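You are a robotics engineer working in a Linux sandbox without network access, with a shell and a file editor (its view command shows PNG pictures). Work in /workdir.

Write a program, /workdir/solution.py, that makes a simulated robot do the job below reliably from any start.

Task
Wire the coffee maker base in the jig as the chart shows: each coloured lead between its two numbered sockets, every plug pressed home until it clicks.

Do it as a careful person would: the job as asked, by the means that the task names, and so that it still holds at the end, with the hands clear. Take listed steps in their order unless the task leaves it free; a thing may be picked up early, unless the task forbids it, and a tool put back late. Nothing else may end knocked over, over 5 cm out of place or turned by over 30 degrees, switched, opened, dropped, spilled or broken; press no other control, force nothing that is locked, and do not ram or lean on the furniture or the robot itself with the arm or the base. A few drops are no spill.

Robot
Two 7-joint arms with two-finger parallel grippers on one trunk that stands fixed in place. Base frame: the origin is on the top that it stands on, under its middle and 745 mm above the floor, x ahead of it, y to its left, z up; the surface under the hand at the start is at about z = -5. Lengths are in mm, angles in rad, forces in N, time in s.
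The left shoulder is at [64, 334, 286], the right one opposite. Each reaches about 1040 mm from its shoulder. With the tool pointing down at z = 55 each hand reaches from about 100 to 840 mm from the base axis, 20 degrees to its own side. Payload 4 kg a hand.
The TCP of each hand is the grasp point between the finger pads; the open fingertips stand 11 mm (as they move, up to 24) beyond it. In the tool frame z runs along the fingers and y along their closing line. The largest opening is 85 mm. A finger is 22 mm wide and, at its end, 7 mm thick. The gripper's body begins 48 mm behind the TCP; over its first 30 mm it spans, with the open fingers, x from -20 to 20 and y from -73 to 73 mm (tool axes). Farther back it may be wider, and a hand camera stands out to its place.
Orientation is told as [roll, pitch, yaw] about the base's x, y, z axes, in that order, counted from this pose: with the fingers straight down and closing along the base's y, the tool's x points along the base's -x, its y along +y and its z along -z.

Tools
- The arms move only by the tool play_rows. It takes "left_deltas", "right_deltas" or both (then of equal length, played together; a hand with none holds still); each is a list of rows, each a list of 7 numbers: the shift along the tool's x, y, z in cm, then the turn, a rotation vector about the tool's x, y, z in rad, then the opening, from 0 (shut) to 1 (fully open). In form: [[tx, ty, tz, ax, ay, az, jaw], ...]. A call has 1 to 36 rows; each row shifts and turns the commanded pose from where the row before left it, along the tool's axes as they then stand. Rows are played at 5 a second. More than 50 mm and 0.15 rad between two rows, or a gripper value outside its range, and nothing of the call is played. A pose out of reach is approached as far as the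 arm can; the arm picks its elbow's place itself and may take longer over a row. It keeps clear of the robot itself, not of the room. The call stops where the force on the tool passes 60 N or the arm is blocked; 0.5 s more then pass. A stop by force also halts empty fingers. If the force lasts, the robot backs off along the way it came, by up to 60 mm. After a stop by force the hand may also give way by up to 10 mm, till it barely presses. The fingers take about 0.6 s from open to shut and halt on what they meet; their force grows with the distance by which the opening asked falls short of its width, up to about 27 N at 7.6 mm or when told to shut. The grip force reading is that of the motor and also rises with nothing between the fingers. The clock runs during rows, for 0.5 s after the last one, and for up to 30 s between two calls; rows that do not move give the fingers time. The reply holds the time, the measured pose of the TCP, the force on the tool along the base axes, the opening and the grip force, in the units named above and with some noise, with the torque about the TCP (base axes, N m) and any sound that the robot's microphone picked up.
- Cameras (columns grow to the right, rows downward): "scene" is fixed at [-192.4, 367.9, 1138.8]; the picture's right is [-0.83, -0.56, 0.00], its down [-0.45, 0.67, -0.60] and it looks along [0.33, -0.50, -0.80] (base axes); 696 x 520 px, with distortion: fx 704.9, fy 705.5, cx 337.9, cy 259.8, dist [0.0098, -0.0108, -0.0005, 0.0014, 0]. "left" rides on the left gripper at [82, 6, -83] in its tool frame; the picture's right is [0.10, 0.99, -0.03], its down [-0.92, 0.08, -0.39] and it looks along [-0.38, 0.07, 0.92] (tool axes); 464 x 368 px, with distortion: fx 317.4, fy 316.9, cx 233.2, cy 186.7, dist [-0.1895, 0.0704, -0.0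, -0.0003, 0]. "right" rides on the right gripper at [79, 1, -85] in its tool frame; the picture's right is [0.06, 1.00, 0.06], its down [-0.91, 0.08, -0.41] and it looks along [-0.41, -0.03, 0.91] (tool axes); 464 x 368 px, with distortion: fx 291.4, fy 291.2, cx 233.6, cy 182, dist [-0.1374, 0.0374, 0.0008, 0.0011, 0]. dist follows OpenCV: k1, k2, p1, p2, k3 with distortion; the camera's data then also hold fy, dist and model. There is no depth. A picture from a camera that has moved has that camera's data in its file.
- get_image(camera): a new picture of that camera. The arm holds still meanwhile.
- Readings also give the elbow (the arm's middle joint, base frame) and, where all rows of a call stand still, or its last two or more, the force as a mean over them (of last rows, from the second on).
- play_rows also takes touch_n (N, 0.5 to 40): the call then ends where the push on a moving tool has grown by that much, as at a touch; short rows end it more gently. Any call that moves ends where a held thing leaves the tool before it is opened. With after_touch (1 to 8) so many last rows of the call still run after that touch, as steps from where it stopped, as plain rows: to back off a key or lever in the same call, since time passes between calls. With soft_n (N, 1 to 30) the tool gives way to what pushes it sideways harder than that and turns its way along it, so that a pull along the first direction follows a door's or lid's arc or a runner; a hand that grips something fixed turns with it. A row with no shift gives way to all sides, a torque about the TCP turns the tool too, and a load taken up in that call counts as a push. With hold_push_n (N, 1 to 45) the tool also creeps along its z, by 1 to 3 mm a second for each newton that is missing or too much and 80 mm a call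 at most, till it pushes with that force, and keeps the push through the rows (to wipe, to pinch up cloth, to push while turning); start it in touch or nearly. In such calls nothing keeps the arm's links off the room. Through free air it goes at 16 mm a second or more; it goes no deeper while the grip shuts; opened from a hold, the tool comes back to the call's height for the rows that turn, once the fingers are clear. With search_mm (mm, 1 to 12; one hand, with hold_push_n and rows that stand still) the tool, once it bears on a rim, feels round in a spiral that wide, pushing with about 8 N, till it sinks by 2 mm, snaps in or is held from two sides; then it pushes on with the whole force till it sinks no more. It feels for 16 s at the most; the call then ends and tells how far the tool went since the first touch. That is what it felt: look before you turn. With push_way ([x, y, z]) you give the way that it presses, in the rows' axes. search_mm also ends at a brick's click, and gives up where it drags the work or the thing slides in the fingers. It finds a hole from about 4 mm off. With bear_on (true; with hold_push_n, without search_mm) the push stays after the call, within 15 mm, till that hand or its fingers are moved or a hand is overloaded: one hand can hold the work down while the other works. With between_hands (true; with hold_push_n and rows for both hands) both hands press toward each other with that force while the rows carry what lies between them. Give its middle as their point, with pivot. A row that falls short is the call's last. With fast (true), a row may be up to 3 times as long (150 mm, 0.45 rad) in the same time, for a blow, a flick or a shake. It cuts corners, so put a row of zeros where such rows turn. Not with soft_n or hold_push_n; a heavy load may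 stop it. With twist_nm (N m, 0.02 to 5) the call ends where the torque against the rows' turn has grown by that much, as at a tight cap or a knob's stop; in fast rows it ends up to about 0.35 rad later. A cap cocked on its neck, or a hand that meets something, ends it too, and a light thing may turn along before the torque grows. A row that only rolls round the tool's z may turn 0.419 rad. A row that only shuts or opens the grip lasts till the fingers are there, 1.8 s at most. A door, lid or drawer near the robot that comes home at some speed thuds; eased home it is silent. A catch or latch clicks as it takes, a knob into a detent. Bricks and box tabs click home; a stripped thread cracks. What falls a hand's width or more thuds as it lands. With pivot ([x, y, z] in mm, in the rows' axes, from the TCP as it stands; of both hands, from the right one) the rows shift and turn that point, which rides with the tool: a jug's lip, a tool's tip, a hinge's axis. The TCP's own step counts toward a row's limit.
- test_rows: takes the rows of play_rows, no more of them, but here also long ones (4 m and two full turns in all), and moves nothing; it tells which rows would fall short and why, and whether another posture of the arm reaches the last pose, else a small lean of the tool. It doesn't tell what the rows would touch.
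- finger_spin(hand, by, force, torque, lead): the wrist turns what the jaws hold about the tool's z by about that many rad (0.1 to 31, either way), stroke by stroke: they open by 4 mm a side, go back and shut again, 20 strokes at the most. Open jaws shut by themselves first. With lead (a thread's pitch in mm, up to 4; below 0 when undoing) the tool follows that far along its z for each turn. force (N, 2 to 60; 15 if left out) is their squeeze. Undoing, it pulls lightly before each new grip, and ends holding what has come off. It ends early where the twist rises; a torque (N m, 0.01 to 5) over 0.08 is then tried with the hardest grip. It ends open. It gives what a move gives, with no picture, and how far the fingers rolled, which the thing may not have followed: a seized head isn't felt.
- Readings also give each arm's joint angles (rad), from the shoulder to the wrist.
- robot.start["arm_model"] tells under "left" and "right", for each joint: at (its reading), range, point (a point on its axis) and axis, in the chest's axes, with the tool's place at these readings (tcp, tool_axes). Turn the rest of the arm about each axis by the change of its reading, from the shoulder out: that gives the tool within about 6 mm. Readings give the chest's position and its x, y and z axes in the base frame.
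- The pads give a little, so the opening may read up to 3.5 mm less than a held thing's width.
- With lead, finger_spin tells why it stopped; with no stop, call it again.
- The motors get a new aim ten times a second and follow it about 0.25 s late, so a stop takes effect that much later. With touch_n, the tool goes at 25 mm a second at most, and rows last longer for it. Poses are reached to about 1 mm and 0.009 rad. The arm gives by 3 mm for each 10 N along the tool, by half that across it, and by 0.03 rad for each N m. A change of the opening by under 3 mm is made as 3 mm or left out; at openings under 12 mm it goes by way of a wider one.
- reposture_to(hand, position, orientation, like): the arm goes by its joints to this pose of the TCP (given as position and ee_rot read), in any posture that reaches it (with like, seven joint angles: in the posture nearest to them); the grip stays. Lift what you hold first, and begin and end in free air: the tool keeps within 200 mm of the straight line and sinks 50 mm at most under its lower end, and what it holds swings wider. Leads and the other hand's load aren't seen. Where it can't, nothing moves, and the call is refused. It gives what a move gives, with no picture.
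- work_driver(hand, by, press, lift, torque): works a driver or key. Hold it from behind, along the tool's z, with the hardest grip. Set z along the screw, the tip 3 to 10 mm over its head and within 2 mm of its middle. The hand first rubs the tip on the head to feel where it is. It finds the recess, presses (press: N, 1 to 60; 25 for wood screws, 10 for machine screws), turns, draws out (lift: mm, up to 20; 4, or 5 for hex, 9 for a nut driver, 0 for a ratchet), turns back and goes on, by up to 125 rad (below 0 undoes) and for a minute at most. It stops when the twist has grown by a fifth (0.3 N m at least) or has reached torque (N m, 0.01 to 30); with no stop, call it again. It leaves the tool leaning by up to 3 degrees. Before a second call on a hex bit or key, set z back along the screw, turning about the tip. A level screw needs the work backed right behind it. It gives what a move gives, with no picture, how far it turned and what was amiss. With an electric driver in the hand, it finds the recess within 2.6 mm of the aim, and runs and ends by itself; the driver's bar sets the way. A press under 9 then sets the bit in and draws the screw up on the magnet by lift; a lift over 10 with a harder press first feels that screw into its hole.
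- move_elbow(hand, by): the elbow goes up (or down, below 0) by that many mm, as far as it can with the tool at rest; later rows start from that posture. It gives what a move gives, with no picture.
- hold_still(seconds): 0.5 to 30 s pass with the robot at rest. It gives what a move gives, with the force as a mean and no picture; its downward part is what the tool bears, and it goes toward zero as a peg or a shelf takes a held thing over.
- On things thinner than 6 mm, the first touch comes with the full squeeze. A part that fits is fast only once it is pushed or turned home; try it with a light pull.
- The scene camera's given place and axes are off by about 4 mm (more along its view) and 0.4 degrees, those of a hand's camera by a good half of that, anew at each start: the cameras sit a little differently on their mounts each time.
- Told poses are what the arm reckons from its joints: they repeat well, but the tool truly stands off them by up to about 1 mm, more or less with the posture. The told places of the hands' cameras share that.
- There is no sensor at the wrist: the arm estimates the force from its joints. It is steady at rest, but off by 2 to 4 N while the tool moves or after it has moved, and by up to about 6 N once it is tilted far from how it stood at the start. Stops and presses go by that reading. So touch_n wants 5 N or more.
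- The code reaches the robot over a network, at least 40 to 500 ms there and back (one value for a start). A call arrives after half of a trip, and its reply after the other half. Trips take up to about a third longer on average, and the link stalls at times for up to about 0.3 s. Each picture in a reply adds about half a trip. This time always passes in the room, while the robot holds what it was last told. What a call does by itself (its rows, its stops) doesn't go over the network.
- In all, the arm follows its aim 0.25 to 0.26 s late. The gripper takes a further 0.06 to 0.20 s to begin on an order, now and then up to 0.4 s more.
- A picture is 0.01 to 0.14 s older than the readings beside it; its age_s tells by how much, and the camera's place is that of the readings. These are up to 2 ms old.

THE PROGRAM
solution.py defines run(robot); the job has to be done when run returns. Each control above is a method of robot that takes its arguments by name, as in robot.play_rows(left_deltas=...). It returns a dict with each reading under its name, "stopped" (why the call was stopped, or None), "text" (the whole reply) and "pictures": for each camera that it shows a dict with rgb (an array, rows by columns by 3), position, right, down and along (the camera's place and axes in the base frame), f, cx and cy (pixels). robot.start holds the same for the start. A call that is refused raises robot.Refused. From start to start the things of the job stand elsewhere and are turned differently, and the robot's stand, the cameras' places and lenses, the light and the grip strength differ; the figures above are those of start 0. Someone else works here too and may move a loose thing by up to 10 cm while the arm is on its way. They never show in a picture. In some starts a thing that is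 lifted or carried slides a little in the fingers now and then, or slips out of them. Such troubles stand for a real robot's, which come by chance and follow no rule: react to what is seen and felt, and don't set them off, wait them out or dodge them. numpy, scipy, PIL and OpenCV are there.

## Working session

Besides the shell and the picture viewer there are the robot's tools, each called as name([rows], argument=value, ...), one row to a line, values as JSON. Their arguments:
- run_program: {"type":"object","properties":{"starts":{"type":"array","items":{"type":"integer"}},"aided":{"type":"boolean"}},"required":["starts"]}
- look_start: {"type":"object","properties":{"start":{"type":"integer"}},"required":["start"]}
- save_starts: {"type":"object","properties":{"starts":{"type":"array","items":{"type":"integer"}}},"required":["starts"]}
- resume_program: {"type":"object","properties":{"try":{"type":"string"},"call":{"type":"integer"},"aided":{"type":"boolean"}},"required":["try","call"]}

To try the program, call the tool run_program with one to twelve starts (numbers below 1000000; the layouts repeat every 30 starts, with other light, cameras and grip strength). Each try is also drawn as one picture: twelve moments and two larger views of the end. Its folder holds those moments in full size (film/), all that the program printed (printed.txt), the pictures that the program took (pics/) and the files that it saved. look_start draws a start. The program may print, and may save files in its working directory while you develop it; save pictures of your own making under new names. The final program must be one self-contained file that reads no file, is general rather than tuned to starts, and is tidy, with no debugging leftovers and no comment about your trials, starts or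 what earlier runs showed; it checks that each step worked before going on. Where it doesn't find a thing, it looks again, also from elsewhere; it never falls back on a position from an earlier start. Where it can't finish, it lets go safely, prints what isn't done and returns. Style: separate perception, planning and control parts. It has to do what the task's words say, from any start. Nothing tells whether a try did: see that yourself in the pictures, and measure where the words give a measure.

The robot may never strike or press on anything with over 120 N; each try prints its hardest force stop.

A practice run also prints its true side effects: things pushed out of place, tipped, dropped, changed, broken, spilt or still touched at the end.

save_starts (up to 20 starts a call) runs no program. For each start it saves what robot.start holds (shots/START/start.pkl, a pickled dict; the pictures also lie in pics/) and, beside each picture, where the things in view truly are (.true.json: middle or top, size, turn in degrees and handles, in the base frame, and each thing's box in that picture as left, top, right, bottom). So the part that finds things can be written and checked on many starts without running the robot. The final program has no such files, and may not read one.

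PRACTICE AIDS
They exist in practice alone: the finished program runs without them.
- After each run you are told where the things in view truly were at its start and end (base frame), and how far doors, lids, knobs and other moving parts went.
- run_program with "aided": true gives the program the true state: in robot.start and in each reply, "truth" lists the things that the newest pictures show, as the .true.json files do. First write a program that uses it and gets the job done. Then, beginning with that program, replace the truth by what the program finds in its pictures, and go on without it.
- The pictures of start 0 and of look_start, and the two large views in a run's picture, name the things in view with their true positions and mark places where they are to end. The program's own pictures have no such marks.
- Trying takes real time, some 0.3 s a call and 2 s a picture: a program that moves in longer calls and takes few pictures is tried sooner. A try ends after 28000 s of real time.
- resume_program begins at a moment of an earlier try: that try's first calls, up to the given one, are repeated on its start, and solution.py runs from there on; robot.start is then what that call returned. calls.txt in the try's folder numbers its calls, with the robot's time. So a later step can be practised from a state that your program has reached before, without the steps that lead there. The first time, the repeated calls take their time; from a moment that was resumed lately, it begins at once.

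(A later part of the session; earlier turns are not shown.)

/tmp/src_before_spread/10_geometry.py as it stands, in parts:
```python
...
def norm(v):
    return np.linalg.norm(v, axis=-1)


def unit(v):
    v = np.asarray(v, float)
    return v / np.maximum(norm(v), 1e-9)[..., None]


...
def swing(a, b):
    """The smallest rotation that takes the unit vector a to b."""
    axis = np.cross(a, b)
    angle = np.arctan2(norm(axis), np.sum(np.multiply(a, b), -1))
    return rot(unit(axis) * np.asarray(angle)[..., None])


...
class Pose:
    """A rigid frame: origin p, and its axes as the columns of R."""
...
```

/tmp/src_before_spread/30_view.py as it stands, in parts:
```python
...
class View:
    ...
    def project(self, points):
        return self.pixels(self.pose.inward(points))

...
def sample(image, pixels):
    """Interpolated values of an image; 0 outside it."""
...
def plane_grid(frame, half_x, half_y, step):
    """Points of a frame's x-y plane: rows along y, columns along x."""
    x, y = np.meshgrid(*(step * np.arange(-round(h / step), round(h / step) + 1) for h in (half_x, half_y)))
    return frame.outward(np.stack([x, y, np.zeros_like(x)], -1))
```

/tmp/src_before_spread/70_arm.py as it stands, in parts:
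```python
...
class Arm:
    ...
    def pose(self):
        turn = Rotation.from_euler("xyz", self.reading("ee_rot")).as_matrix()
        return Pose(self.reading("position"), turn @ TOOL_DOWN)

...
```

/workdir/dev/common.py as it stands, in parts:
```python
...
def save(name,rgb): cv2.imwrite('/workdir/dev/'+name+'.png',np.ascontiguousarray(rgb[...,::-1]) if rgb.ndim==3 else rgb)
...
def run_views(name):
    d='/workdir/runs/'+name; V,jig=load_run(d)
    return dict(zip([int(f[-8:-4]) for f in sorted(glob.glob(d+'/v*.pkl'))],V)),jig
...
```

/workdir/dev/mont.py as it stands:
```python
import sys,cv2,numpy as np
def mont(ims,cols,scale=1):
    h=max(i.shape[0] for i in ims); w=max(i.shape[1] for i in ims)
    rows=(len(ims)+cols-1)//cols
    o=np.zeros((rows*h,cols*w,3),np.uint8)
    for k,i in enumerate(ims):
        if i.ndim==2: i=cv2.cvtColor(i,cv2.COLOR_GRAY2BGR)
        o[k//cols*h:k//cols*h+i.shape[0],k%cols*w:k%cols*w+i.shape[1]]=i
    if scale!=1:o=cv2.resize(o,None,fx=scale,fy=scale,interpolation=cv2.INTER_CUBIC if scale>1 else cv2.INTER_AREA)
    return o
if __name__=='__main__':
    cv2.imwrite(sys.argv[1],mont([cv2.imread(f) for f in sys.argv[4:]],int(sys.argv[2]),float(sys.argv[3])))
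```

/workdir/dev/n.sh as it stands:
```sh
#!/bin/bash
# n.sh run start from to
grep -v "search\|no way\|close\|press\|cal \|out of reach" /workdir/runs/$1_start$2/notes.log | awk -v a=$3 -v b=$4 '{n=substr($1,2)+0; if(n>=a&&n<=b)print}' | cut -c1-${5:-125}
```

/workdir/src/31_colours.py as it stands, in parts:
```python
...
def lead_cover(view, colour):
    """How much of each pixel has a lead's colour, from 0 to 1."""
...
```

```bash
cd /workdir && dev/n.sh 023 137 343 466 170 | grep -v close | cut -c1-150 | head -24; sed -n 294,312p runs/023_start144/calls.log | cut -c1-150; grep -n "press" runs/023_start144/notes.log | sed -n 1,30p
```

```text
#343 probe [-0.20 -0.40 0.59] [0.1 0.0 -2.4] [-1.2 -0.2 0.8] err[0.10 -0.81 -0.70] yaw0 tilt1/7
#348 probe [0.80 0.00 0.68] [-0.5 -0.4 -2.9] [-1.9 0.0 0.8] err[0.4 -1.2 -1.3] yaw0 tilt0/6
#353 probe [1.00 -0.20 0.95] [-0.4 0.1 -2.6] [-1.7 0.7 1.3] err[-0.44 -0.61 -0.98] yaw-0 tilt0/6
#358 probe [1.2 0.2 1.0] [-1.2 -0.3 -1.8] [-2.0 0.3 0.4] err[-0.22 -1.05 -1.16] yaw0 tilt0/10
#363 probe [-0.60 0.80 0.95] [0.8 -1.0 -1.8] [-0.40 0.40 -0.30] err[-0.23 -0.82 -1.16] yaw0 tilt0/10
#368 probe [-0.40 -0.80 0.81] [0.2 0.4 -1.6] [-1.4 -0.4 0.3] err[0.2 -1.4 -0.9] yaw0 tilt1/10
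#373 probe [0.6 1.2 0.5] [-0.5 -1.1 -2.5] [-1.8 0.1 1.0] err[0.43 -0.83 -0.86] yaw0 tilt0/10
#378 probe [1.0 1.2 0.6] [-0.9 -1.5 -2.9] [-0.80 0.10 0.60] err[0.1 -1.3 -1.3] yaw-0 tilt0/10
#383 probe [0.6 1.8 0.8] [-0.7 -1.5 -2.7] [-0.40 0.40 -0.10] err[0.3 -1.2 -1.1] yaw-0 tilt0/10
#388 probe [1.8 2.2 1.2] [-0.9 -2.4 -6.7] [1.7 -0.5 -0.9] err[0.12 -1.02 -1.03] yaw-0 tilt0/9
#399 in err[-0.39 -0.54 0.74] yaw0 tilt0/0
#407 measure right 2 0.14 1.00 2.00 err[0.14 -0.48 0.99] yaw-0 tilt0/0
#408 MOVE green 3.5 r x27>8 h-60 x t0/0 turn23
#411 entry (0.11 1.00 [-0.07 0.09 -0.14] 0.01) err[0.14 -0.48 0.99] yaw-0 tilt0/0
#415 grip 14.00 13.88 [-0.10 0.50 0.60] [85.6] err[0.14 -0.48 0.99] yaw-0 tilt0/0
#419 aim 0.05 [0.39 -0.42 0.00] err[0.1 0.3 1.9] yaw-0 tilt0/1
#423 probe [0.00 0.00 -0.17] [-0.0 0.3 -5.9] [0.0 0.2 -1.9] err[0.5 -0.0 1.8] yaw0 tilt0/1
#426 in err[0.08 0.12 0.74] yaw0 tilt0/1
#434 measure right 2 0.19 1.00 2.00 err[0.68 -0.89 0.95] yaw0 tilt0/0
#435 MOVE green 2.0 r x72>7 h-30 x t0/0 turn137
#438 entry (0.09 1.00 [0.57 -0.18 -0.68] 0.01) err[0.68 -0.89 0.95] yaw0 tilt0/0
#442 grip 14.00 13.88 [0.2 1.2 -0.2] [85.7] err[0.68 -0.89 0.95] yaw0 tilt0/0
#446 aim -0.35 [0.43 -0.31 0.00] err[-0.06 -0.24 0.34] yaw1 tilt0/0
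#450 probe [0.20 0.00 -0.06] [-0.5 0.8 -6.4] [-0.3 0.9 -1.6] err[0.19 -0.23 0.24] yaw0 tilt0/0
#294 982s t=584.2 play_rows left 3 {'touch_n': 10.0} p[313.2, -303.5, 84.0] F[-0.4, -0.7, 0.2] w13.6 q[1.14, 1.12, -0.15, 0.71, 0.13, 1.32, 0.85] 
#295 985s t=585.4 play_rows left 3 {'touch_n': 10.0} p[313.3, -303.3, 81.4] F[-0.3, -0.6, 0.6] w13.6 q[1.14, 1.12, -0.15, 0.72, 0.13, 1.31, 0.85] 
#296 992s t=589.0 play_rows left 15 {'touch_n': 28.0} p[313.0, -304.4, 74.9] F[-4.0, 8.0, 21.0] w13.6 q[1.14, 1.13, -0.14, 0.72, 0.13, 1.3, 0.85] 
#297 993s t=589.8 play_rows left 1  p[313.1, -304.4, 74.5] F[-4.4, 9.3, 21.3] w13.6 q[1.14, 1.13, -0.14, 0.72, 0.13, 1.3, 0.85] 
#298 997s t=592.3 play_rows left 17 {'touch_n': 18.7} p[313.0, -304.4, 74.5] F[-0.7, -0.5, 1.0] w13.2 q[1.15, 1.13, -0.14, 0.71, 0.14, 1.3, 0.84] ["st
#299 999s t=593.3 play_rows left 2  p[312.9, -304.4, 74.5] F[-1.7, 2.5, 7.5] w13.2 q[1.14, 1.13, -0.15, 0.71, 0.14, 1.3, 0.85] 
#300 1006s t=599.1 play_rows left 26 {'touch_n': 40.0} p[312.6, -304.6, 74.2] F[-8.3, 18.0, 42.2] w13.2 q[1.15, 1.14, -0.14, 0.7, 0.14, 1.31, 0.85] 
#301 1008s t=599.9 play_rows left 1  p[312.7, -304.5, 74.2] F[-1.2, 2.1, 4.4] w13.2 q[1.15, 1.13, -0.15, 0.71, 0.14, 1.31, 0.85] 
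#302 1009s t=601.1 play_rows left 2  p[312.9, -304.1, 73.2] F[-0.5, -0.3, 0.4] w21.6 q[1.15, 1.13, -0.15, 0.71, 0.14, 1.31, 0.85] 
#303 1011s t=603.1 play_rows left 7  p[316.6, -297.0, 101.2] F[-0.7, -0.9, -0.5] w21.6 q[1.14, 1.09, -0.15, 0.72, 0.14, 1.34, 0.86] 
#304 1012s t=604.5 play_rows left 2  p[316.5, -297.0, 101.2] F[-0.9, -0.9, -0.5] w0.0 q[1.14, 1.09, -0.15, 0.72, 0.14, 1.34, 0.86] 
#305 1015s t=607.6 play_rows left 15 {'touch_n': 10.0} p[316.8, -297.5, 89.8] F[0.6, 0.0, 1.8] w0.0 q[1.13, 1.1, -0.15, 0.73, 0.14, 1.32, 0.86] ["stop
#306 1017s t=608.6 play_rows left 2  p[316.9, -297.4, 89.7] F[0.2, 2.3, 6.7] w0.0 q[1.13, 1.1, -0.15, 0.73, 0.14, 1.32, 0.86] 
#307 1027s t=614.4 play_rows left 26 {'touch_n': 40.0} p[319.0, -297.9, 89.3] F[-2.9, 13.4, 39.5] w0.0 q[1.13, 1.1, -0.15, 0.74, 0.15, 1.31, 0.86] 
#308 1029s t=615.2 play_rows left 1  p[318.6, -297.4, 89.5] F[-0.6, 0.5, 3.1] w0.0 q[1.13, 1.1, -0.15, 0.74, 0.15, 1.31, 0.86] 
#309 1031s t=616.6 play_rows left 4  p[316.2, -297.4, 101.5] F[-0.2, 0.3, -0.3] w0.0 q[1.14, 1.09, -0.15, 0.71, 0.15, 1.35, 0.85] 
#310 1032s t=617.8 play_rows left 2  p[316.2, -297.4, 101.6] F[0.0, 0.5, -0.2] w12.7 q[1.14, 1.09, -0.15, 0.71, 0.15, 1.35, 0.85] 
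#311 1033s t=619.0 play_rows left 3  p[316.5, -297.3, 118.6] F[-0.9, 0.9, -0.8] w12.7 q[1.14, 1.08, -0.15, 0.68, 0.15, 1.39, 0.86] 
#312 1038s t=619.0 test_rows left 3  
35:#92 press 40.00 0.00 [0.8 -1.1 2.3] 1
57:#128 press 40.00 3.30 [-1.10 -0.20 0.90] 2
58:#129 press 40.00 0.00 [-0.6 0.4 1.7] 2
76:#160 press 40.00 1.20 [0.80 -0.90 -0.20] 3
77:#161 press 40.00 0.00 [-0.70 -0.70 0.60] 3
91:#189 press 40.00 0.00 [-2.5 0.2 1.2] 4
111:#243 press 40.00 2.70 [0.40 0.30 0.30] 5
112:#244 press 40.00 0.00 [0.70 0.40 0.60] 5
132:#298 press 40.00 0.00 [-0.70 -0.50 1.00] 5
133:#301 press 50.00 0.30 [-1.2 2.1 4.4] 5
134:#308 press 50.00 0.30 [-0.6 0.5 3.1] 5
148:#340 press 40.00 3.20 [0.50 0.20 0.70] 6
149:#341 press 40.00 0.00 [-0.4 0.1 1.3] 6
163:#367 press 40.00 1.70 [-1.5 -0.1 0.3] 7
164:#368 press 40.00 0.00 [-1.3 0.1 0.3] 7
178:#394 press 40.00 3.10 [-1.8 -0.7 1.3] 8
179:#395 press 40.00 0.00 [-1.8 -0.3 1.7] 8
```

```bash
cd /workdir && cat src/58_pins.py src/36_held.py src/55_handover.py
```

```text
class PinGuesses:
    """How far the tip of a held plug's pin may be from where it is thought to be.

    Many guesses, some with the plug slid and turned in the fingers, are weighed by what is seen and felt.
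    """

    COUNT = 40000

    def __init__(self, closing):
        self.rng = rng = np.random.default_rng(0)
        sideways, shape = unit(np.cross(closing, UP)), (self.COUNT, 1)
        slid = rng.random(shape) < 0.4
        self.body = (rng.standard_t(4, (self.COUNT, 3)) * (0.45, 0.45, 0.35)
                     + slid * (rng.normal(0, 0.8, shape) * sideways - np.abs(rng.normal(0, 3, shape)) * UP))
        self.tip = self.body + rng.standard_t(3, shape) * np.where(slid, 1.3, 0.2) * sideways
        self.weights = np.ones(self.COUNT)

    def weigh(self, deviations):
        self.weights *= (1 + deviations ** 2 / 4) ** -2.5
        self.weights /= self.weights.sum()

    def see(self, offset, across):
        self.weigh((self.body @ across - offset) / 0.55)

    def feel(self, reached):
        """The tip, as thought, was stopped at this place from the middle of the hole."""
        tip = reached + self.tip
        off = norm(tip[:, :2])
        self.weights[off < CATCH] *= 0.1
        self.weigh((tip[:, 2] + 0.5 + FUNNEL_SLOPE * np.clip(FUNNEL - off, 0, FUNNEL - CATCH)) / 0.3)
        self.tip += 0.08 * self.rng.standard_t(2, self.tip.shape).clip(-40, 40)

    def likeliest(self):
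        edges = np.arange(-8.1, 8.2, 0.2)
        density = ndimage.gaussian_filter(np.histogram2d(*self.tip.T[:2], edges, weights=self.weights)[0], 3)
        spot = edges[list(np.unravel_index(density.argmax(), density.shape))] + 0.1
        return np.r_[spot, np.average(self.tip[:, 2], weights=self.weights * np.exp(-norm(self.tip[:, :2] - spot)))]


EDGE_BLUR = 0.5  # how much larger than it is a plug shows from so near


def held_offset(view, jig, plug):
    """By how much a plug between the fingers shows beyond where it is thought to be; None if its edge isn't seen.

    The camera only tells this across its line of sight, so that direction is returned too.
    """
    closing = view.tool.R[:, 1]
    corners = plug.at(BODY_MIDDLE + CORNERS * BODY_CORE)
    corners -= np.outer((corners - plug.middle) @ closing, closing)
    edge = plug.middle
    for _ in range(2):
        across = unit(np.cross(closing, edge - view.pose.p))
        edge = corners[np.argmax(corners @ across)] + across * BODY_ROUNDING * plug.scale
    steps = np.arange(-5, 10, 0.1)
    columns = np.array([-4.4, -4.0, -3.6, 3.6, 4.0, 4.4]) * plug.scale
    pixels = view.project(edge + steps[:, None] * across + columns[:, None, None] * closing)
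    covered = sample(lead_cover(view, plug.colour), pixels) > 0.5
    ends = [steps[line.argmin()] for line in covered if line[0] and not line.all()]
    if len(ends) < 4 or np.ptp(np.percentile(ends, (25, 75))) > 0.8:
        return None
    offset = float(np.median(ends))
    if sample(look_alikes(view, jig, plug.colour), view.project(edge + offset * across)) > 0:
        return None
    return offset - EDGE_BLUR, across


def trace_cord(views, jig, plug, length):
    """Points along a plug's cord from its sleeve on, as far as the pictures show it."""
    step, kept = 4.0, 120
    kicks = np.array(list(itertools.product((-0.3, -0.12, 0, 0.12, 0.3), repeat=2)))
    ridges = [cv2.GaussianBlur(lead_cover(view, plug.colour), (0, 0), 1.1 / view.mm_per_pixel(plug.middle))
              for view in views]
    clear = [view.unhidden * (1 - look_alikes(view, jig, plug.colour)) for view in views]
    ways = unit(np.c_[4 * kicks, np.ones(len(kicks))]) @ swing(UP, plug.pose.R[:, 1]).T
    paths, costs = np.tile(plug.at(SLEEVE_END), (len(ways), 1, 1)), 2 * np.sum(kicks ** 2, -1, keepdims=True)
    for _ in range(int(length / step)):
        turned = unit(np.c_[kicks, np.ones(len(kicks))] @ np.swapaxes(swing(UP, ways), 1, 2))
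        points = paths[:, -1:] + step * turned
        misses = [np.where((sample(mask, view.project(points)) < 0.99) | jig.hides(view.pose.p, points + UP), 0.4,
                           1 - np.minimum(1, sample(ridge, view.project(points)) / 0.85))
                  for view, ridge, mask in zip(views, ridges, clear)]
        cost = (np.mean(misses, 0) + 1.5 * np.sum(kicks ** 2, -1)
                + 0.3 * np.maximum(0, CORD_RADIUS - 0.3 - jig.distance(points)))
        order = np.argsort(costs.sum(1, keepdims=True) + cost, None)[:8 * kept]
        cells = np.c_[points.reshape(-1, 3)[order] / 0.5, turned.reshape(-1, 3)[order] / 0.2].round()
        path, kick = np.unravel_index(order[np.sort(np.unique(cells, axis=0, return_index=True)[1])[:kept]], cost.shape)
        paths = np.concatenate([paths[path], points[path, kick, None]], 1)
        ways, costs = turned[path, kick], np.c_[costs[path], cost[path, kick]]
    lost = np.flatnonzero(np.convolve(costs[0], np.ones(3) / 3, "valid") > 0.55)
    return paths[0, :max(lost[0], 1)] if len(lost) else paths[0]


def cord_points(views, jig, plugs):
    """The places at which three pictures agree that there is a cord, and no other one denies it."""
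    solids = [plug.body() for plug in plugs]
    heights = jig.pose.p + np.arange(1.5, 90, 1.5)[:, None] * UP
    found = [np.zeros((0, 3))]
    for colour in LEAD_COLOURS:
        clear = [view.unhidden * (1 - look_alikes(view, jig, colour)) * (1 - view.silhouette(solids, 1.0))
                 for view in views]
        covers = [lead_cover(view, colour) * mask for view, mask in zip(views, clear)]
        for source, cover in zip(views[:-2], covers):
            pixels = np.argwhere(cover > 0.7)[::2, ::-1]
            if len(pixels):
                pixels = pixels[np.all(np.abs(jig.pose.inward(source.on_plane(pixels, jig.pose.p))) < LEAD_AREA, -1)]
            if len(pixels):
                points = np.concatenate([source.on_plane(pixels, height) for height in heights])
                hits = np.array([sample(cover, view.project(points)) > 0.5 for view, cover in zip(views, covers)])
                points, hits = points[hits.sum(0) >= 3], hits[:, hits.sum(0) >= 3]
                denied = [(sample(mask, view.project(points)) > 0.99) & ~jig.hides(view.pose.p, points + UP) & ~hit
                          for view, mask, hit in zip(views, clear, hits)]
                found.append(points[~np.any(denied, 0) & (jig.distance(points) > 0)])
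    return np.unique(np.round(np.concatenate(found) / 1.5), axis=0) * 1.5


PINCH = 13.0  # the opening with which the fingers come onto a sleeve or a cord
STANDOFF = 80.0  # how far one hand keeps straight behind its grasp when it comes to the other one, or leaves it


@functools.lru_cache
def sleeve_grasps(scale):
    """All ways to pinch a plug's sleeve: the tool's places and axes in the plug's frame, and their costs."""
    root, end = SLEEVE_END * (1, BODY_HALF[1] / SLEEVE_END[1], 1) * scale, SLEEVE_END * scale
    face = np.array([(x, BODY_HALF[1], z) for x in range(-7, 8) for z in range(21)]) * scale
    tip, grasps = fingertip_reach(2 * SLEEVE_RADIUS), []
    for roll, pitch, flip, depth in itertools.product(HEADINGS, np.radians(range(-10, 81, 10)), (-1, 1), (1, 2.5, 4)):
        R = rot((0, roll, 0)) @ rot((-pitch, 0, 0)) @ rot_z(-flip * np.pi / 2) @ TOOL_DOWN
        tool = Pose((root + 2 * end) / 3 + R[:, 2] * (depth - tip), R)
        beside = tool.inward(face)
        edge = np.max(flip * beside[beside[:, 2] < tip + 1, 0], initial=-FINGER_HALF_WIDTH) + 1.2
        held = flip * tool.inward(end)[0] - edge
        if held > 2.5:
            grasps.append((tool.outward((flip * (edge + FINGER_HALF_WIDTH), 0, 0)), R, 1.5 / depth + 20 / held ** 2))
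    return tuple(map(np.array, zip(*grasps)))


def crowding(first, second, opening):
    """The cost of the nearness of two hands at one plug: the first on its sleeve, the second round its body."""
    balls = [tool.outward(HAND_BALLS[:, :3]) for tool in (first, second)]
    hands = np.min(norm(balls[0][:, None] - balls[1]) - HAND_BALLS[:, 3:] - HAND_BALLS[:, 3])
    points = second.outward(finger_points(2 * BODY_HALF[0], opening))
    fingers = min(box.distance(points).min() for box in finger_boxes(first, PINCH))
    return 3 * np.exp(-hands / 12) + 8 * np.exp(-fingers / 2) if hands > 5 and fingers > 2.5 else np.inf


def offers(cell, plug):
    """Poses in which to hold out a fallen plug, half stood up: places and axes, costs, and the turns on the way.

    Low ones are better while its mate stands in a rack, since a raised cord levers the mate out.
    """
    mate, side = cell.mate(plug), np.sign(plug.pose.R[2, 0])
    spots = plane_grid(cell.jig.pose, 135, 225, 45).reshape(-1, 3)
    apart = norm(spots - mate.middle)
    spot_costs = norm(spots - plug.middle) / 100 + (apart / 170) ** 4 + (50 / apart) ** 4
    leans = [rot((pitch, 0, 0)) @ rot((0, -side * roll, 0))
             for pitch in (-0.35, 0, 0.35, 0.7) for roll in (0.55, 0.8, 1.05)]
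    turns = np.radians(np.arange(-240, 241, 20))
    axes = (rot_z(plug.heading + turns - np.pi / 2)[:, None] @ np.array(leans)).reshape(-1, 3, 3)
    found = []
    for i in np.argsort(spot_costs)[:16]:
        cord = cord_shapes(spots[i], plug.heading + turns, mate.middle, mate.heading,
                           mate.winding - plug.winding - turns)
        for height, lever in ((55, 0), (90, 0 if mate.socket else 2)):
            costs = spot_costs[i] + 0.3 * cord.strain + 0.15 * turns ** 2 + lever
            found.append((spots[i] + height * UP - axes @ BODY_MIDDLE, axes, *np.repeat([costs, turns], len(leans), 1)))
    return tuple(map(np.concatenate, zip(*found)))


def hovering_cost(space, p, R, opening):
    """The cost of holding the tool in free air at many poses; infinite where it can't be done."""
    cost, slack = np.full(len(p), np.inf), space.reach.slack(p, R)
    chosen = np.flatnonzero((slack > 10) & (R[:, 2, 2] < -0.4))
    gap = space.travel_clearance(p[chosen], R[chosen], opening)
    cost[chosen] = np.where(gap > 8, 3 * np.exp(-np.abs(gap) / 12), np.inf) + 3 * np.exp(-slack[chosen] / 25)
    return cost + 6 * np.maximum(0, 0.25 - space.reach.fold(p, R[..., 2]))


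def takeovers(cell, plug, arm, held_out, targets):
    """For some grasps from the back of a plug: the grasp, and for each offer the cost, best target and turn."""
    hold_p, hold_R, weakness = plug_grasps(plug.scale)
    p, R, _, turns = held_out
    space = cell.space(arm, plug)
    fronts = placed(finger_points(plug.width, plug.width), hold_p, hold_R)[..., 1].max(-1)
    grasps = np.unique(np.concatenate([
        best_of_each_kind(np.where((hold_R[:, 1, 0] < -0.75) & (fronts < front), weakness, np.inf), hold_R, 1)
        for front in (5.5, 2.5, 0)]))
    for grasp, end_p, end_R, put in zip(grasps, *put_costs(space, plug, targets, grasps)):
        tool_p, tool_R = p + R @ hold_p[grasp], R @ hold_R[grasp]
        cost = hovering_cost(space, tool_p, tool_R, 2 * plug.width) + weakness[grasp]
        to_turn = targets[-1] - turns[:, None]
        wrong_way = np.abs(space.reach.turn(tool_p[:, None], tool_R[:, None], end_p, end_R) - to_turn) > np.pi
        put = put + 0.05 * to_turn ** 2 + 8 * wrong_way
        best = np.arange(len(p)), put.argmin(1)
        yield (Pose(hold_p[grasp], hold_R[grasp]), cost + put[best], best[1],
               np.where(wrong_way[best], None, to_turn[best]))


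def handover_moves(cell, plug, cords):
    """The ways to lift a fallen plug by its sleeve, for the other hand to take it by its body to a hole."""
    targets = holes, goal_R, sockets, _, _ = hole_targets(cell, plug)
    held_out = offer_p, offer_R, offer_costs, turns = offers(cell, plug)
    hold_p, hold_R, weakness = sleeve_grasps(plug.scale)
    p, R = plug.pose.outward(hold_p), plug.pose.R @ hold_R
    weakness = weakness + snag_costs(cords, p, R, PINCH)
    moves = []
    for giver, taker in itertools.permutations(cell.arms):
        space = cell.space(giver, plug)
        pick_cost = weakness + pose_cost(space, p, R, 2 * SLEEVE_RADIUS, PINCH)
        pinches = best_of_each_kind(pick_cost, R, 1)[:10]
        takes = list(takeovers(cell, plug, taker, held_out, targets)) if len(pinches) else []
        for i in pinches:
            pinch, tool_p, tool_R = Pose(hold_p[i], hold_R[i]), offer_p + offer_R @ hold_p[i], offer_R @ hold_R[i]
            give_cost = pick_cost[i] + offer_costs + hovering_cost(space, tool_p, tool_R, PINCH)
            give_cost[np.abs(space.reach.turn(p[i], R[i], tool_p, tool_R) - turns) > np.pi] = np.inf
            for hold, take_cost, best_target, onward_turns in takes:
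                costs = give_cost + take_cost + crowding(pinch, hold, 2 * plug.width)
                wrists = (giver.reach.wrist(tool_p, tool_R[..., 2])
                          - taker.reach.wrist(offer_p + offer_R @ hold.p, offer_R @ hold.R[:, 2]))
                uncrossed = unit(wrists) @ unit(giver.reach.shoulder - taker.reach.shoulder)
                costs += np.where(uncrossed > 0.2, 1 - uncrossed, np.inf)
                best = costs.argmin()
                if np.isfinite(costs[best]):
                    target = best_target[best]
                    onward = Move(0.0, taker, plug, hold, 2 * plug.width, Pose(holes[target], goal_R[target]),
                                  onward_turns[best], int(sockets[target]))
                    moves.append(Move(costs[best] / 2 + 1, giver, plug, pinch, PINCH, Pose(offer_p[best], offer_R[best]),
                                      turns[best], onward=onward))
    return moves
```

```bash
cd /workdir && for f in runs/02[0-3]_start*/notes.log; do grep -A40 "offered" $f | grep -E "offered|aim" | sed -E 's/^#[0-9]+ //; s/\[[^]]*\]//g; s/ err//g' | awk -v n="$(echo $f | cut -c6-17)" '/offered/{s=s" | "$0; k=1; next} /aim/ && k{print n, s, "||", $0; s=""; k=0}'; done | sed 's/offered//g' | cut -c1-170
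```

```text
020_start60/  |  (0.12 0.96  yaw1 tilt48/49) yaw0 tilt49/49 |  (0.08 1.00  yaw-4 tilt46/49) yaw1 tilt48/49 || aim -0.10  yaw-1 tilt0/2
020_start65/  |  (0.14 1.00  yaw-4 tilt61/61) yaw-3 tilt62/61 |  (0.12 1.00  yaw-2 tilt62/61) yaw-4 tilt61/61 || aim -0.75  yaw-1 tilt0/3
020_start67/  |  (0.07 1.00  yaw-0 tilt32/32) yaw1 tilt31/32 |  (0.05 1.00  yaw-0 tilt32/32) yaw-0 tilt32/32 || aim -0.65  yaw-1 tilt0/2
020_start68/  |  (0.30 1.00  yaw3 tilt25/25) yaw0 tilt32/25 |  (0.41 1.00  yaw3 tilt25/25) yaw3 tilt25/25 || aim -1.15  
020_start69/  |  (0.39 1.00  yaw14 tilt51/49) yaw1 tilt49/49 |  (0.27 1.00  yaw2 tilt45/49) yaw14 tilt51/49 || aim None  yaw2 tilt0/6
020_start70/  |  (0.15 1.00  yaw4 tilt48/48) yaw1 tilt49/48 |  (0.08 0.99  yaw1 tilt47/48) yaw4 tilt48/48 || aim -0.15  yaw1 tilt0/3
020_start72/  |  (0.32 0.99  yaw-1 tilt47/47) yaw-1 tilt49/47 |  (0.31 0.99  yaw-1 tilt46/47) yaw-1 tilt47/47 || aim -0.20  yaw-1 tilt0/1
020_start77/  |  (0.61 0.89  yaw18 tilt61/61) yaw25 tilt62/61 |  (0.46 1.00  yaw-29 tilt44/53) yaw-13 tilt49/53 |  (0.49 1.00  yaw-51 tilt40/53) yaw-29 tilt44/53 |  (0.45
020_start79/  |  (0.09 1.00  yaw-2 tilt39/39) yaw-0 tilt37/39 |  (0.13 1.00  yaw-1 tilt40/39) yaw-2 tilt39/39 || aim -0.95  yaw-1 tilt0/2
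022_start128  |  (0.28 0.94  )  |  (0.24 0.91  )  || aim 0.35  yaw-1 tilt0/0
022_start137  |  (0.12 1.00  yaw0 tilt50/51) yaw2 tilt49/51 |  (0.08 1.00  yaw-0 tilt49/51) yaw0 tilt50/51 || aim -0.70  yaw-1 tilt0/4
022_start144  |  (0.31 1.00  yaw1 tilt38/39) yaw-3 tilt37/39 |  (0.25 1.00  yaw-1 tilt36/39) yaw1 tilt38/39 || aim -0.00  yaw-1 tilt0/5
023_start120  |  (0.47 1.00  yaw-1 tilt52/59) yaw0 tilt58/59 |  (0.41 1.00  yaw-1 tilt52/59) yaw-1 tilt52/59 || aim -1.30  yaw0 tilt0/8
023_start125  |  (0.10 1.00  yaw1 tilt30/30) yaw3 tilt31/30 |  (0.06 1.00  yaw1 tilt30/30) yaw1 tilt30/30 || aim -0.70  yaw-0 tilt0/0
023_start126  |  (0.20 0.98  yaw5 tilt48/47) yaw-0 tilt46/47 |  (0.25 0.98  yaw0 tilt46/47) yaw5 tilt48/47 || aim 0.45  yaw-0 tilt0/2
023_start129  |  (0.41 1.00  yaw-5 tilt58/60) yaw-1 tilt61/60 |  (0.45 0.99  yaw-14 tilt56/60) yaw-5 tilt58/60 || aim None  yaw-3 tilt0/5
023_start130  |  (0.37 1.00  yaw2 tilt47/48) yaw0 tilt49/48 |  (0.37 1.00  yaw2 tilt44/48) yaw2 tilt47/48 || aim -0.35  yaw0 tilt0/4
023_start132  |  (0.24 1.00  yaw1 tilt46/50) yaw-2 tilt49/50 |  (0.26 1.00  yaw4 tilt43/50) yaw1 tilt46/50 || aim -0.60  yaw0 tilt0/9
023_start137  |  (0.27 1.00  yaw-3 tilt51/56) yaw-0 tilt58/56 |  (0.30 1.00  yaw-0 tilt51/56) yaw-3 tilt51/56 || aim -0.75  yaw0 tilt0/6
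023_start139  |  (0.16 1.00  yaw3 tilt46/47) yaw2 tilt49/47 |  (0.31 0.99  yaw3 tilt45/47) yaw3 tilt46/47 || aim 2.55  yaw0 tilt0/2
023_start144  |  (0.16 1.00  yaw-2 tilt32/35) yaw-0 tilt37/35 |  (0.12 1.00  yaw-5 tilt31/35) yaw-2 tilt32/35 || aim 0.05  yaw-2 tilt0/5
```

```bash
cd /workdir && cat src/35_plugs.py
```

```text
PLUG_BALLS = np.array(  # x, y, z, radius: they fill a plug's corners and its sleeve
    [(*corner, BODY_ROUNDING) for corner in BODY_MIDDLE + CORNERS * BODY_CORE]
    + [(0, y, SLEEVE_END[2], r) for y, r in ((9.5, SLEEVE_RADIUS), (12.5, SLEEVE_RADIUS - 0.4))])


def plug_spots(view, jig, colour):
    """Pixels at the middles of the patches of a colour that could be plugs."""
    mask = np.uint8(lead_cover(view, colour) * (1 - look_alikes(view, jig, colour)) > 0.5)
    depth = cv2.GaussianBlur(cv2.distanceTransform(mask, cv2.DIST_L2, 5), (0, 0), 1.5)
    rows, cols = np.nonzero((depth > 1.8) & (depth == cv2.dilate(depth, disc(4))))
    spots, widths = [], []
    for i in np.argsort(-depth[rows, cols]):
        pixel, width = np.array([cols[i], rows[i]], float), depth[rows[i], cols[i]] + 1.5
        place = view.on_plane(pixel, jig.pose.p + 25 * UP)
        alone = all(norm(pixel - other) > 1.6 * size for other, size in widths)
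        widths.append((pixel, width))
        if alone and 3.8 < width * view.mm_per_pixel(place) < 16 and np.all(np.abs(jig.pose.inward(place)) < LEAD_AREA):
            spots.append(pixel)
    return spots


def crossing(eyes, rays):
    """The point nearest to some lines of sight, and its largest distance from them."""
    across = np.eye(3) - np.einsum("ni,nj->nij", rays, rays)
    point = np.linalg.lstsq(across.sum(0), np.einsum("nij,nj->i", across, eyes), rcond=None)[0]
    return point, norm(np.einsum("nij,nj->ni", across, point - eyes)).max()


class Outline:
    """What one picture shows of a plug near a place: lines of sight along its edge, and room for its body."""

    STEP, HALF = 0.5, 27.0

    def __init__(self, view, jig, colour, middle):
        self.eye, self.range = view.pose.p, norm(middle - view.pose.p)
        self.frame = Pose(middle, swing(view.pose.R[:, 2], unit(middle - self.eye)) @ view.pose.R)
        self.noise = 0.2 + 0.4 * view.mm_per_pixel(middle)
        grid = plane_grid(self.frame, self.HALF, self.HALF, self.STEP)
        pixels, rays = view.project(grid), unit(grid - self.eye)
        cover = sample(lead_cover(view, colour), pixels)
        strange = np.max([lead_cover(view, other) * (1 - look_alikes(view, jig, other))
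                          for other in LEAD_COLOURS if other != colour], 0)
        unknown = ((sample(view.unhidden, pixels) < 0.99) | (sample(strange, pixels) > 0.5)
                   | jig.hides(self.eye, grid - 11 * rays, 0.5))
        alike = sample(look_alikes(view, jig, colour), pixels) > 0
        self.seen = 1 - unknown[norm(grid - middle) < 12].mean()
        room = (cover > 0.5) | unknown | alike
        self.room = np.float32(ndimage.distance_transform_edt(room) - ndimage.distance_transform_edt(~room)) * self.STEP
        near_thick = cv2.dilate(np.uint8(self.room > 2.7), disc(11)) > 0
        usable = (cv2.dilate(np.uint8(unknown | alike), disc(2)) == 0) & (norm(grid - middle) < 20) & near_thick
        edges = []
        for a, b in ((np.s_[1:], np.s_[:-1]), (np.s_[:, 1:], np.s_[:, :-1])):
            edge = ((cover[a] > 0.5) != (cover[b] > 0.5)) & usable[a]
            part = (0.5 - cover[a][edge]) / (cover[b][edge] - cover[a][edge])
            edges.append(rays[a][edge] + part[:, None] * (rays[b][edge] - rays[a][edge]))
        self.rays = np.random.default_rng(0).permutation(unit(np.concatenate(edges)))

    def edge_gaps(self, p, R, scale, count):
        """By how much the lines of sight pass the surface of a plug, for many places p of its middle and axes R."""
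        way = self.rays[:count] @ R
        eye = (self.eye - p)[:, None] @ R / scale
        near = eye - way * np.sum(eye * way, -1, keepdims=True)
        corners = CORNERS * BODY_CORE
        corner = corners[np.argmax(2 * near @ corners.T + (way @ corners.T) ** 2, -1)]
        normals = unit(np.concatenate([np.cross(way[..., None, :], np.eye(3)), (
            near - corner + way * np.sum(corner * way, -1, keepdims=True))[..., None, :]], -2))
        body = (np.abs(np.sum(normals * near[..., None, :], -1)) - np.abs(normals) @ BODY_CORE).max(-1) - BODY_ROUNDING
        root = near - (SLEEVE_END - BODY_MIDDLE)[2] * (UP - way * way[..., 2:])
        axis = (0, 1, 0) - way * way[..., 1:2]
        along = root[..., 1] / np.maximum(axis[..., 1], 1e-6)
        sleeve = norm(root - np.clip(along, 0, SLEEVE_END[1] - 1.5)[..., None] * axis) - SLEEVE_RADIUS
        return np.minimum(body, sleeve) * scale

    def overhangs(self, p, R, scale):
        """How far parts of such plugs would stand out of the patch of their colour."""
        local = self.frame.inward(placed((PLUG_BALLS[:, :3] - BODY_MIDDLE) * scale, p, R))
        flat = np.clip(local[..., :2] * self.range / (self.range + local[..., 2:]), -self.HALF, self.HALF)
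        return np.maximum(0, PLUG_BALLS[:, 3] * scale - sample(self.room, (flat + self.HALF) / self.STEP) - self.noise)


def refine_poses(outlines, p, R, scale, count, widths, prior=None):
    """Improves many guesses of a plug's middle p and axes R at once. Returns them with their misfits, best first.

    An edge that is off by much more than the width of its round counts as belonging to something else.
    """
    def errors(p, R):
        edges = np.concatenate([o.edge_gaps(p, R, scale, count) / o.noise for o in outlines], -1)
        hard = [o.overhangs(p, R, scale) / o.noise * np.sqrt(count / 60) for o in outlines]
        return np.concatenate([edges, *hard] + ([prior(p, R)] if prior else []), -1), edges.shape[1]

    def moved(p, R, step):
        return p + step[..., :3], rot(step[..., 3:] / 10) @ R

    for width in widths:
        error, edges = errors(p, R)
        slopes = np.stack([(errors(*moved(p, R, 0.1 * step))[0] - error) / 0.1 for step in np.eye(6)], 1)
        weights = np.concatenate([1 / (1 + (error[:, :edges] / width) ** 2) ** 2,
                                  1 / np.sqrt(1 + (error[:, edges:] / width) ** 2)], -1)[:, None]
        curvature = (slopes * weights) @ np.swapaxes(slopes, 1, 2) + 2 * np.eye(6)
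        p, R = moved(p, R, np.clip(-np.linalg.solve(curvature, (slopes * weights) @ error[..., None])[..., 0], -4, 4))
    error, edges = errors(p, R)
    misfit = (np.sum(error[:, :edges] ** 2 / (error[:, :edges] ** 2 + 2), -1)
              + np.sum(np.sqrt(1 + error[:, edges:] ** 2) - 1, -1)) / max(edges, 1)
    order = np.argsort(misfit)
    return p[order], R[order], misfit[order]


def staying(frame, shift, turn):
    """The prior that a plug's middle and axes are those of a frame, to within a shift and a turn along its axes."""
    return lambda p, R: 3 * np.concatenate([frame.inward(p) / shift, rot_vector(frame.R.T @ R) / turn], -1)


def plug_at(colour, middle, R, scale):
    return Plug(colour, Pose(middle - R @ BODY_MIDDLE * scale, R), scale)


@dataclass
class Sighting:
    plug: Plug
    misfit: float  # about the share of the edges round it that it leaves unexplained
    lead: float  # by how much the next best way to lie fits worse
    views: float  # how many unhidden views that amounts to

    @property
    def sure(self):
        return self.misfit < 0.4 and self.lead > 0.06 and self.views > (1.5 if self.lead >= 1 else 2.4)


def fit_plug(views, jig, colour, middle):
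    """The sighting of a plug near a place, however it lies; or None."""
    outlines = [Outline(view, jig, colour, middle) for view in views]
    outlines = [outline for outline in outlines if len(outline.rays) > 40]
    if len(outlines) < 2:
        return None
    solid = np.r_[PLUG_BALLS[:, :3], [-(PIN_LENGTH - 3) * UP]] - BODY_MIDDLE

    def sunk(p, R):
        points = placed(solid * jig.scale, p, R)
        free = norm(points[:, -1, None, :2] - jig.holes()[:, :2]).min(-1) < 4
        depths = np.maximum(0, -jig.distance(points))
        depths[free, -1] = 0
        return 1.5 * depths

    R = Rotation.create_group("I").as_matrix()
    p, R, _ = refine_poses(outlines, np.tile(middle, (len(R), 1)), R, jig.scale, 30, (9, 8, 7, 6, 5, 4, 3, 3))
    R = np.concatenate([R[:6], R[0] @ Rotation.create_group("O").as_matrix()])
    p = np.concatenate([p[:6], np.tile(p[0], (24, 1))])
    p, R, _ = refine_poses(outlines, p, R, jig.scale, 60, (6, 5, 4, 3, 2, 2))
    p, R, misfit = refine_poses(outlines, p[:12], R[:12], jig.scale, 200, (2, 2, 2), sunk)
    lead = min(misfit[R[:, :, 2] @ R[0][:, 2] < 0.9], default=1.0) - misfit[0]
    seats = jig.holes() + BODY_MIDDLE * jig.scale
    seat = seats[norm(seats - p[0]).argmin()]
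    if norm(seat - p[0]) < 3.5 and abs(R[0][2, 2]) > 0.97:
        upright = rot_z(heading(R[0][:, 1]) - np.pi / 2)
        seated = refine_poses(outlines, seat[None], upright[None], jig.scale, 200, (3, 2, 2),
                              staying(Pose(seat, upright), (1.0, 1.0, 0.05), (0.002, 0.002, 1.0)))
        if seated[2][0] < misfit[0] + 0.1:
            (p, R, misfit), lead = seated, 1.0
    return Sighting(plug_at(colour, p[0], R[0], jig.scale), misfit[0], lead, sum(o.seen for o in outlines))


def follow_plug(view, jig, plug, shift, turn):
    """A known plug as one more picture shows it, if it has shifted and turned by about so much; or None."""
    outline = Outline(view, jig, plug.colour, plug.middle)
    if len(outline.rays) < 25:
        return None
    p, R, misfit = refine_poses([outline], plug.middle[None], plug.pose.R[None], plug.scale, 200, (8, 6, 4, 3, 2, 2),
                                staying(Pose(plug.middle, plug.pose.R), shift, turn))
    return Sighting(plug_at(plug.colour, p[0], R[0], plug.scale), misfit[0], 0.0, outline.seen)


def still_home(views, jig, plug):
    """Whether a plug was put in a socket, and the pictures show its colour there and not the bare socket."""
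    sockets = np.array([jig.socket(number) for number in SOCKETS])
    socket, top = sockets[norm(sockets - plug.pose.p).argmin()], plug.at(2 * BODY_MIDDLE + CORNERS * (4, 4, 0))
    shares = [sample(np.maximum(lead_cover(view, plug.colour), look_alikes(view, jig, plug.colour)),
                     view.project(top)).mean() for view in views if view.shows(top).all()]
    bare = [find_socket(view, socket, jig.scale, 1.5) is not None for view in views]
    return plug.stands_in(sockets) and max(shares, default=1) > 0.5 and sum(bare) < 2


def find_plugs(views, jig, colour, near, within):
    """The sightings of the plugs of one colour round a place, from pictures taken from different sides; best first."""
    sights = [[(view.pose.p, ray) for ray in (view.rays(spot) for spot in plug_spots(view, jig, colour))]
              for view in views]
    places = []
    for first, second in itertools.combinations(sights, 2):
        for pair in itertools.product(first, second):
            eyes, rays = map(np.array, zip(*pair))
            place, gap = crossing(eyes, rays)
            if gap < 3 and norm(rays[0] - rays[1]) > 0.25 and norm(place - near) < within and jig.distance(place) > -1:
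                places.append(place)
    fits = []
    while places:
        close = norm(np.array(places)[:, None] - places) < 12
        group = close[close.sum(0).argmax()]
        fits.append(fit_plug(views, jig, colour, np.mean(np.array(places)[group], 0)))
        places = list(np.array(places)[~group])
    return sorted((fit for fit in fits if fit), key=lambda fit: fit.misfit)
```

```bash
cd /workdir && cat dev/common.py; cat dev/t43.py; grep -n offered runs/023_start1{20,29,30,32,37,44}/notes.log | cut -c1-60
```

```text
import glob,pickle,sys,json,time
sys.path.insert(0,'/workdir/dev')
for _f in sorted(glob.glob('/workdir/src/*.py')): exec(compile(open(_f).read(),_f,'exec'))
from mont import mont
np.set_printoptions(precision=2,suppress=True,linewidth=160)
def save(name,rgb): cv2.imwrite('/workdir/dev/'+name+'.png',np.ascontiguousarray(rgb[...,::-1]) if rgb.ndim==3 else rgb)
def gridded(v,frame,hx,hy,step,g=10):
    im=np.ascontiguousarray(sample(v.rgb,v.project(plane_grid(frame,hx,hy,step))))
    im=(255*(im/255.)**.7).astype(np.uint8); o=im.copy()
    for x in range(-hx//g*g+g,hx,g):
        X=int(round((x+hx)/step)); cv2.line(o,(X,0),(X,9999),(255,255,0),1)
        if x%(2*g)==0: cv2.putText(im,str(x),(X-10,12),0,.4,(255,0,255),1); cv2.putText(o,str(x),(X-10,12),0,.4,(255,0,255),1)
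    for y in range(-hy//g*g+g,hy,g):
        Y=int(round((y+hy)/step)); cv2.line(o,(0,Y),(9999,Y),(255,255,0),1)
        if y%(2*g)==0: cv2.putText(im,str(y),(0,Y+4),0,.4,(255,0,255),1); cv2.putText(o,str(y),(0,Y+4),0,.4,(255,0,255),1)
    return cv2.addWeighted(im,.75,o,.25,0)
def load_run(d):
    """views of a run, with the final mounts and jig"""
    D=[pickle.load(open(f,'rb')) for f in sorted(glob.glob(d+'/v*.pkl'))]
    M={}
    for x in D:
        M.setdefault(x['side'],Mount()).twist=x['twist']
    V=[]
    for x in D:
        v=View(x['pic'],M[x['side']],Pose(x['p'],x['R']),x['w']); v.tag=x['tag']; v.truth=x['truth']; v.side=x['side']; V.append(v)
    J=[x['jig'] for x in D if x['jig'] is not None]
    for m in M.values(): balance_colours([v for v in V if v.mount is m][:6],Jig(J[-1]))
    return V,Jig(J[-1])
RUNS=sorted(glob.glob('/workdir/runs/00[89]_*'))
def DBG(*a): print(*[np.round(x,2) if not isinstance(x,str) else x for x in a],end=" | ")
def vs_truth(plug,T):
    c=plug.at((0,4,5)); t=min([t for t in T if t['name']==plug.colour+' plug'],key=lambda t:norm(c-t['centre']))
    R=plug.pose.R
    return f"d{np.round(c-t['centre'],1)} yaw{np.degrees(wrap(heading(R[:,0])+np.pi-np.radians(t['yaw']))):.0f} tilt {np.degrees(np.arccos(R[2,2])):.0f}/{t['tilt']}"
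class FakeRobot:
    def __init__(s,n): s.start=pickle.load(open(f'/workdir/shots/{n%30}/start.pkl','rb'))
def fake_cell(d):
    n=int(d.split('start')[1]); f=f'/tmp/cell{n}.pkl'
    import os
    cell=Cell(FakeRobot(n))
    if not os.path.exists(f):
        V,jig=load_run(d); v=[v for v in V if v.tag=='chart'][0]
        T=[t for t in v.truth if 'chart' in t['name']][0]
        F=Pose((*T['centre'][:2],T['foot_top_z'][0]),rot_z(np.radians(T['yaw']+90)))@Pose((-T['size'][1]/2,0,0),rot((0,-CHART_SLOPE,0)))
        chart=Chart(F,T['size'][0]/420,{'brown': [1, 3], 'red': [4, 5], 'blue': [2, 6], 'green': [7, 8]})
        P=[]
        for t in [t for v in V for t in v.truth if 'plug' in t['name']]:
            c=t['name'].split()[0]
            if any(norm(p.middle-t['centre'])<15 for p in P): continue
            g=[v for v in V if isinstance(v.tag,dict) and norm(np.subtract(v.tag['centre'],t['centre']))<5]
            if t['tilt']: P.append(find_plugs(g,jig,c,np.array(t['centre']),25)[0].plug)
            else:
                R=rot_z(np.radians(t['yaw']+180)); P.append(Plug(c,Pose(t['centre']-R@(0,4,5)*jig.scale,R),jig.scale))
        pickle.dump((jig.state,chart,P),open(f,'wb'))
    st,cell.chart,cell.plugs=pickle.load(open(f,'rb')); cell.survey=Survey(Jig(st))
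    for p in cell.plugs: p.winding=first_winding(cell.jig,p,cell.mate(p))
    return cell
def show(m,jig):
    a=m.plug.pose@m.hold; b=m.goal@m.hold
    return f"{m.cost:.1f} {m.arm.side[0]} x{jig.pose.inward(m.plug.middle)[0]:.0f}>{m.socket} h{np.degrees(heading(m.goal.R[:,1])):.0f} {'y' if abs(m.hold.R[1,1])>.5 else 'x'} t{np.degrees(np.arccos(min(1,-a.R[2,2]))):.0f}/{np.degrees(np.arccos(min(1,-b.R[2,2]))):.0f} turn{m.turn and round(np.degrees(m.turn))}"
def note(*a): print(*a)
def run_views(name):
    d='/workdir/runs/'+name; V,jig=load_run(d)
    return dict(zip([int(f[-8:-4]) for f in sorted(glob.glob(d+'/v*.pkl'))],V)),jig
def true_upright(v,jig,colour,near):
    t=min([t for t in v.truth if t['name']==colour+' plug'],key=lambda t:norm(np.subtract(t['centre'],near)))
    R=rot_z(np.radians(t['yaw']+180)); return Plug(colour,Pose(t['centre']-R@(0,4,5)*jig.scale,R),jig.scale)
def state_at(name,call,colour):
    """cell as at a 'measure' that ended with this call: socketed/racked plugs from the truth, the loose one from the pictures"""
    import os
    f=f'/tmp/state_{name}_{call}.pkl'; n=int(name.split('start')[1]); cell=Cell(FakeRobot(n))
    if not os.path.exists(f):
        V,jig=run_views(name); chart=None
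        for k in sorted(V)[:8]:
            chart=chart or read_chart(V[k],jig.bench)
        views=[V[k] for k in sorted(V) if k<=call][-4:]
        P=[]
        for c in LEAD_COLOURS:
            got=[]
            for k in sorted([k for k in V if k<=call],reverse=True):
                T=[t for t in V[k].truth if t['name']==c+' plug']
                for t in T:
                    if t['centre'][2]<jig.bench+60 and all(norm(np.subtract(t['centre'],g['centre']))>8 for g in got) and len(got)<2: got.append(t)
                if len(got)==2: break
            for t in got:
                R=rot_z(np.radians(t['yaw']+180)); p=Plug(c,Pose(t['centre']-R@(0,4,5)*jig.scale,R),jig.scale)
                if t['tilt']>10 and c==colour: p=find_plugs(views,jig,c,np.array(t['centre']),25)[0].plug
                p.socket=next((s for s in SOCKETS if norm(jig.socket(s)-p.pose.p)<4),0); P.append(p)
        plug=[p for p in P if p.colour==colour and not p.stands_in(jig.holes())][0]
        pickle.dump((jig.state,chart,P,P.index(plug),cord_points(views,jig,P),trace_cord(views,jig,plug,140)),open(f,'wb'))
    st,cell.chart,cell.plugs,i,cords,cord=pickle.load(open(f,'rb')); cell.survey=Survey(Jig(st))
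    for p in cell.plugs: p.winding=first_winding(cell.jig,p,cell.mate(p))
    return cell,cell.plugs[i],cords,cord
def show(m,jig):
    a=m.plug.pose@m.hold; b=m.goal@m.hold
    return f"{m.cost:.1f} {m.arm.side[0]} x{jig.pose.inward(m.plug.middle)[0]:.0f}>{m.socket} h{np.degrees(heading(m.goal.R[:,1])):.0f} {'y' if abs(m.hold.R[1,1])>.5 else 'x'} t{np.degrees(np.arccos(min(1,-a.R[2,2]))):.0f}/{np.degrees(np.arccos(min(1,-b.R[2,2]))):.0f} turn{m.turn and round(np.degrees(m.turn))}"+(f" s{m.dangle:.0f} to{jig.pose.inward(m.goal.p)[:2].round()}" if m.dangle else f" at{jig.pose.inward(m.goal.p).round()} then {show(m.onward,jig)}" if m.onward else '')
# masks: t43.py colour run call [run call ...]
exec(open('/workdir/dev/common.py').read())
c=sys.argv[1]; a=sys.argv[2:]; ims=[]; ms=[]; cache={}
for r,n in zip(a[::2],a[1::2]):
    if r not in cache: cache[r]=run_views(r)
    V,jig=cache[r]; v=V[int(n)]
    t=min([t for t in v.truth if t['name']==c+' plug'],key=lambda t:norm(v.tool.p-t['centre'])); P=np.array(t['centre'])
    px=v.project(plane_grid(Pose(P,swing(v.pose.R[:,2],unit(P-v.pose.p))@v.pose.R),27,27,.27))
    im=sample(v.rgb,px); ims.append(im); ms.append(np.repeat((255*sample(lead_cover(v,c),px)).astype(np.uint8)[...,None],3,-1))
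    print(r,n,v.mount.cast,round(v.mount.hue_shift,1),[(im[y,100]/v.mount.cast).round().astype(int).tolist() for y in (60,75,90,105,120)])
save('m1',mont(ims+ms,len(ims),1))
runs/023_start120/notes.log:105:#254 offered (0.47 1.00 [0.7
runs/023_start120/notes.log:106:#256 offered (0.41 1.00 [0.0
runs/023_start129/notes.log:109:#256 offered (0.41 1.00 [0.7
runs/023_start129/notes.log:110:#258 offered (0.45 0.99 [0.6
runs/023_start130/notes.log:124:#308 offered (0.37 1.00 [-0.
runs/023_start130/notes.log:125:#310 offered (0.37 1.00 [-0.
runs/023_start132/notes.log:70:#273 offered (0.24 1.00 [0.45
runs/023_start132/notes.log:71:#275 offered (0.26 1.00 [-0.6
runs/023_start137/notes.log:128:#313 offered (0.27 1.00 [1.7
runs/023_start137/notes.log:129:#315 offered (0.30 1.00 [-0.
runs/023_start144/notes.log:121:#276 offered (0.16 1.00 [1.4
runs/023_start144/notes.log:122:#278 offered (0.12 1.00 [0.2
```

```bash
cd /workdir && for s in 120 129 130 132 137 144; do grep -B60 -m1 offered runs/023_start$s/notes.log | grep MOVE | tail -1 | cut -c1-30; done
cat > dev/t45.py <<'E'
# masks: t45.py run call colour ...
exec(open('/workdir/dev/common.py').read())
a=sys.argv[1:]; ims=[]; ms=[]; cache={}
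for r,n,c in zip(a[::3],a[1::3],a[2::3]):
    if r not in cache: cache[r]=run_views(r)
    V,jig=cache[r]; v=V[int(n)]
    t=min([t for t in v.truth if t['name']==c+' plug'],key=lambda t:norm(v.tool.p-t['centre'])); P=np.array(t['centre'])
    px=v.project(plane_grid(Pose(P,swing(v.pose.R[:,2],unit(P-v.pose.p))@v.pose.R),27,27,.24))
    im=sample(v.rgb,px); ims.append((255*(im/255)**.7).astype(np.uint8)); ms.append(np.repeat((255*sample(lead_cover(v,c),px)).astype(np.uint8)[...,None],3,-1))
save('m1',mont(ims+ms,len(ims),1))
E
```

```text
#239 MOVE brown 9.5 r x-48>0 h
#241 MOVE red 11.8 r x-52>0 h1
#293 MOVE red 8.3 r x59>0 h-91
#258 MOVE brown 9.5 r x-48>0 h
#298 MOVE blue 6.9 l x89>0 h63
#261 MOVE blue 9.8 r x120>0 h-
```

```bash
cd /workdir && OMP_NUM_THREADS=1 python3 dev/t45.py 023_start120 256 brown 023_start129 258 red 023_start130 310 red 023_start132 275 brown 023_start137 315 blue 023_start144 278 blue
```

```text
(no output)
```

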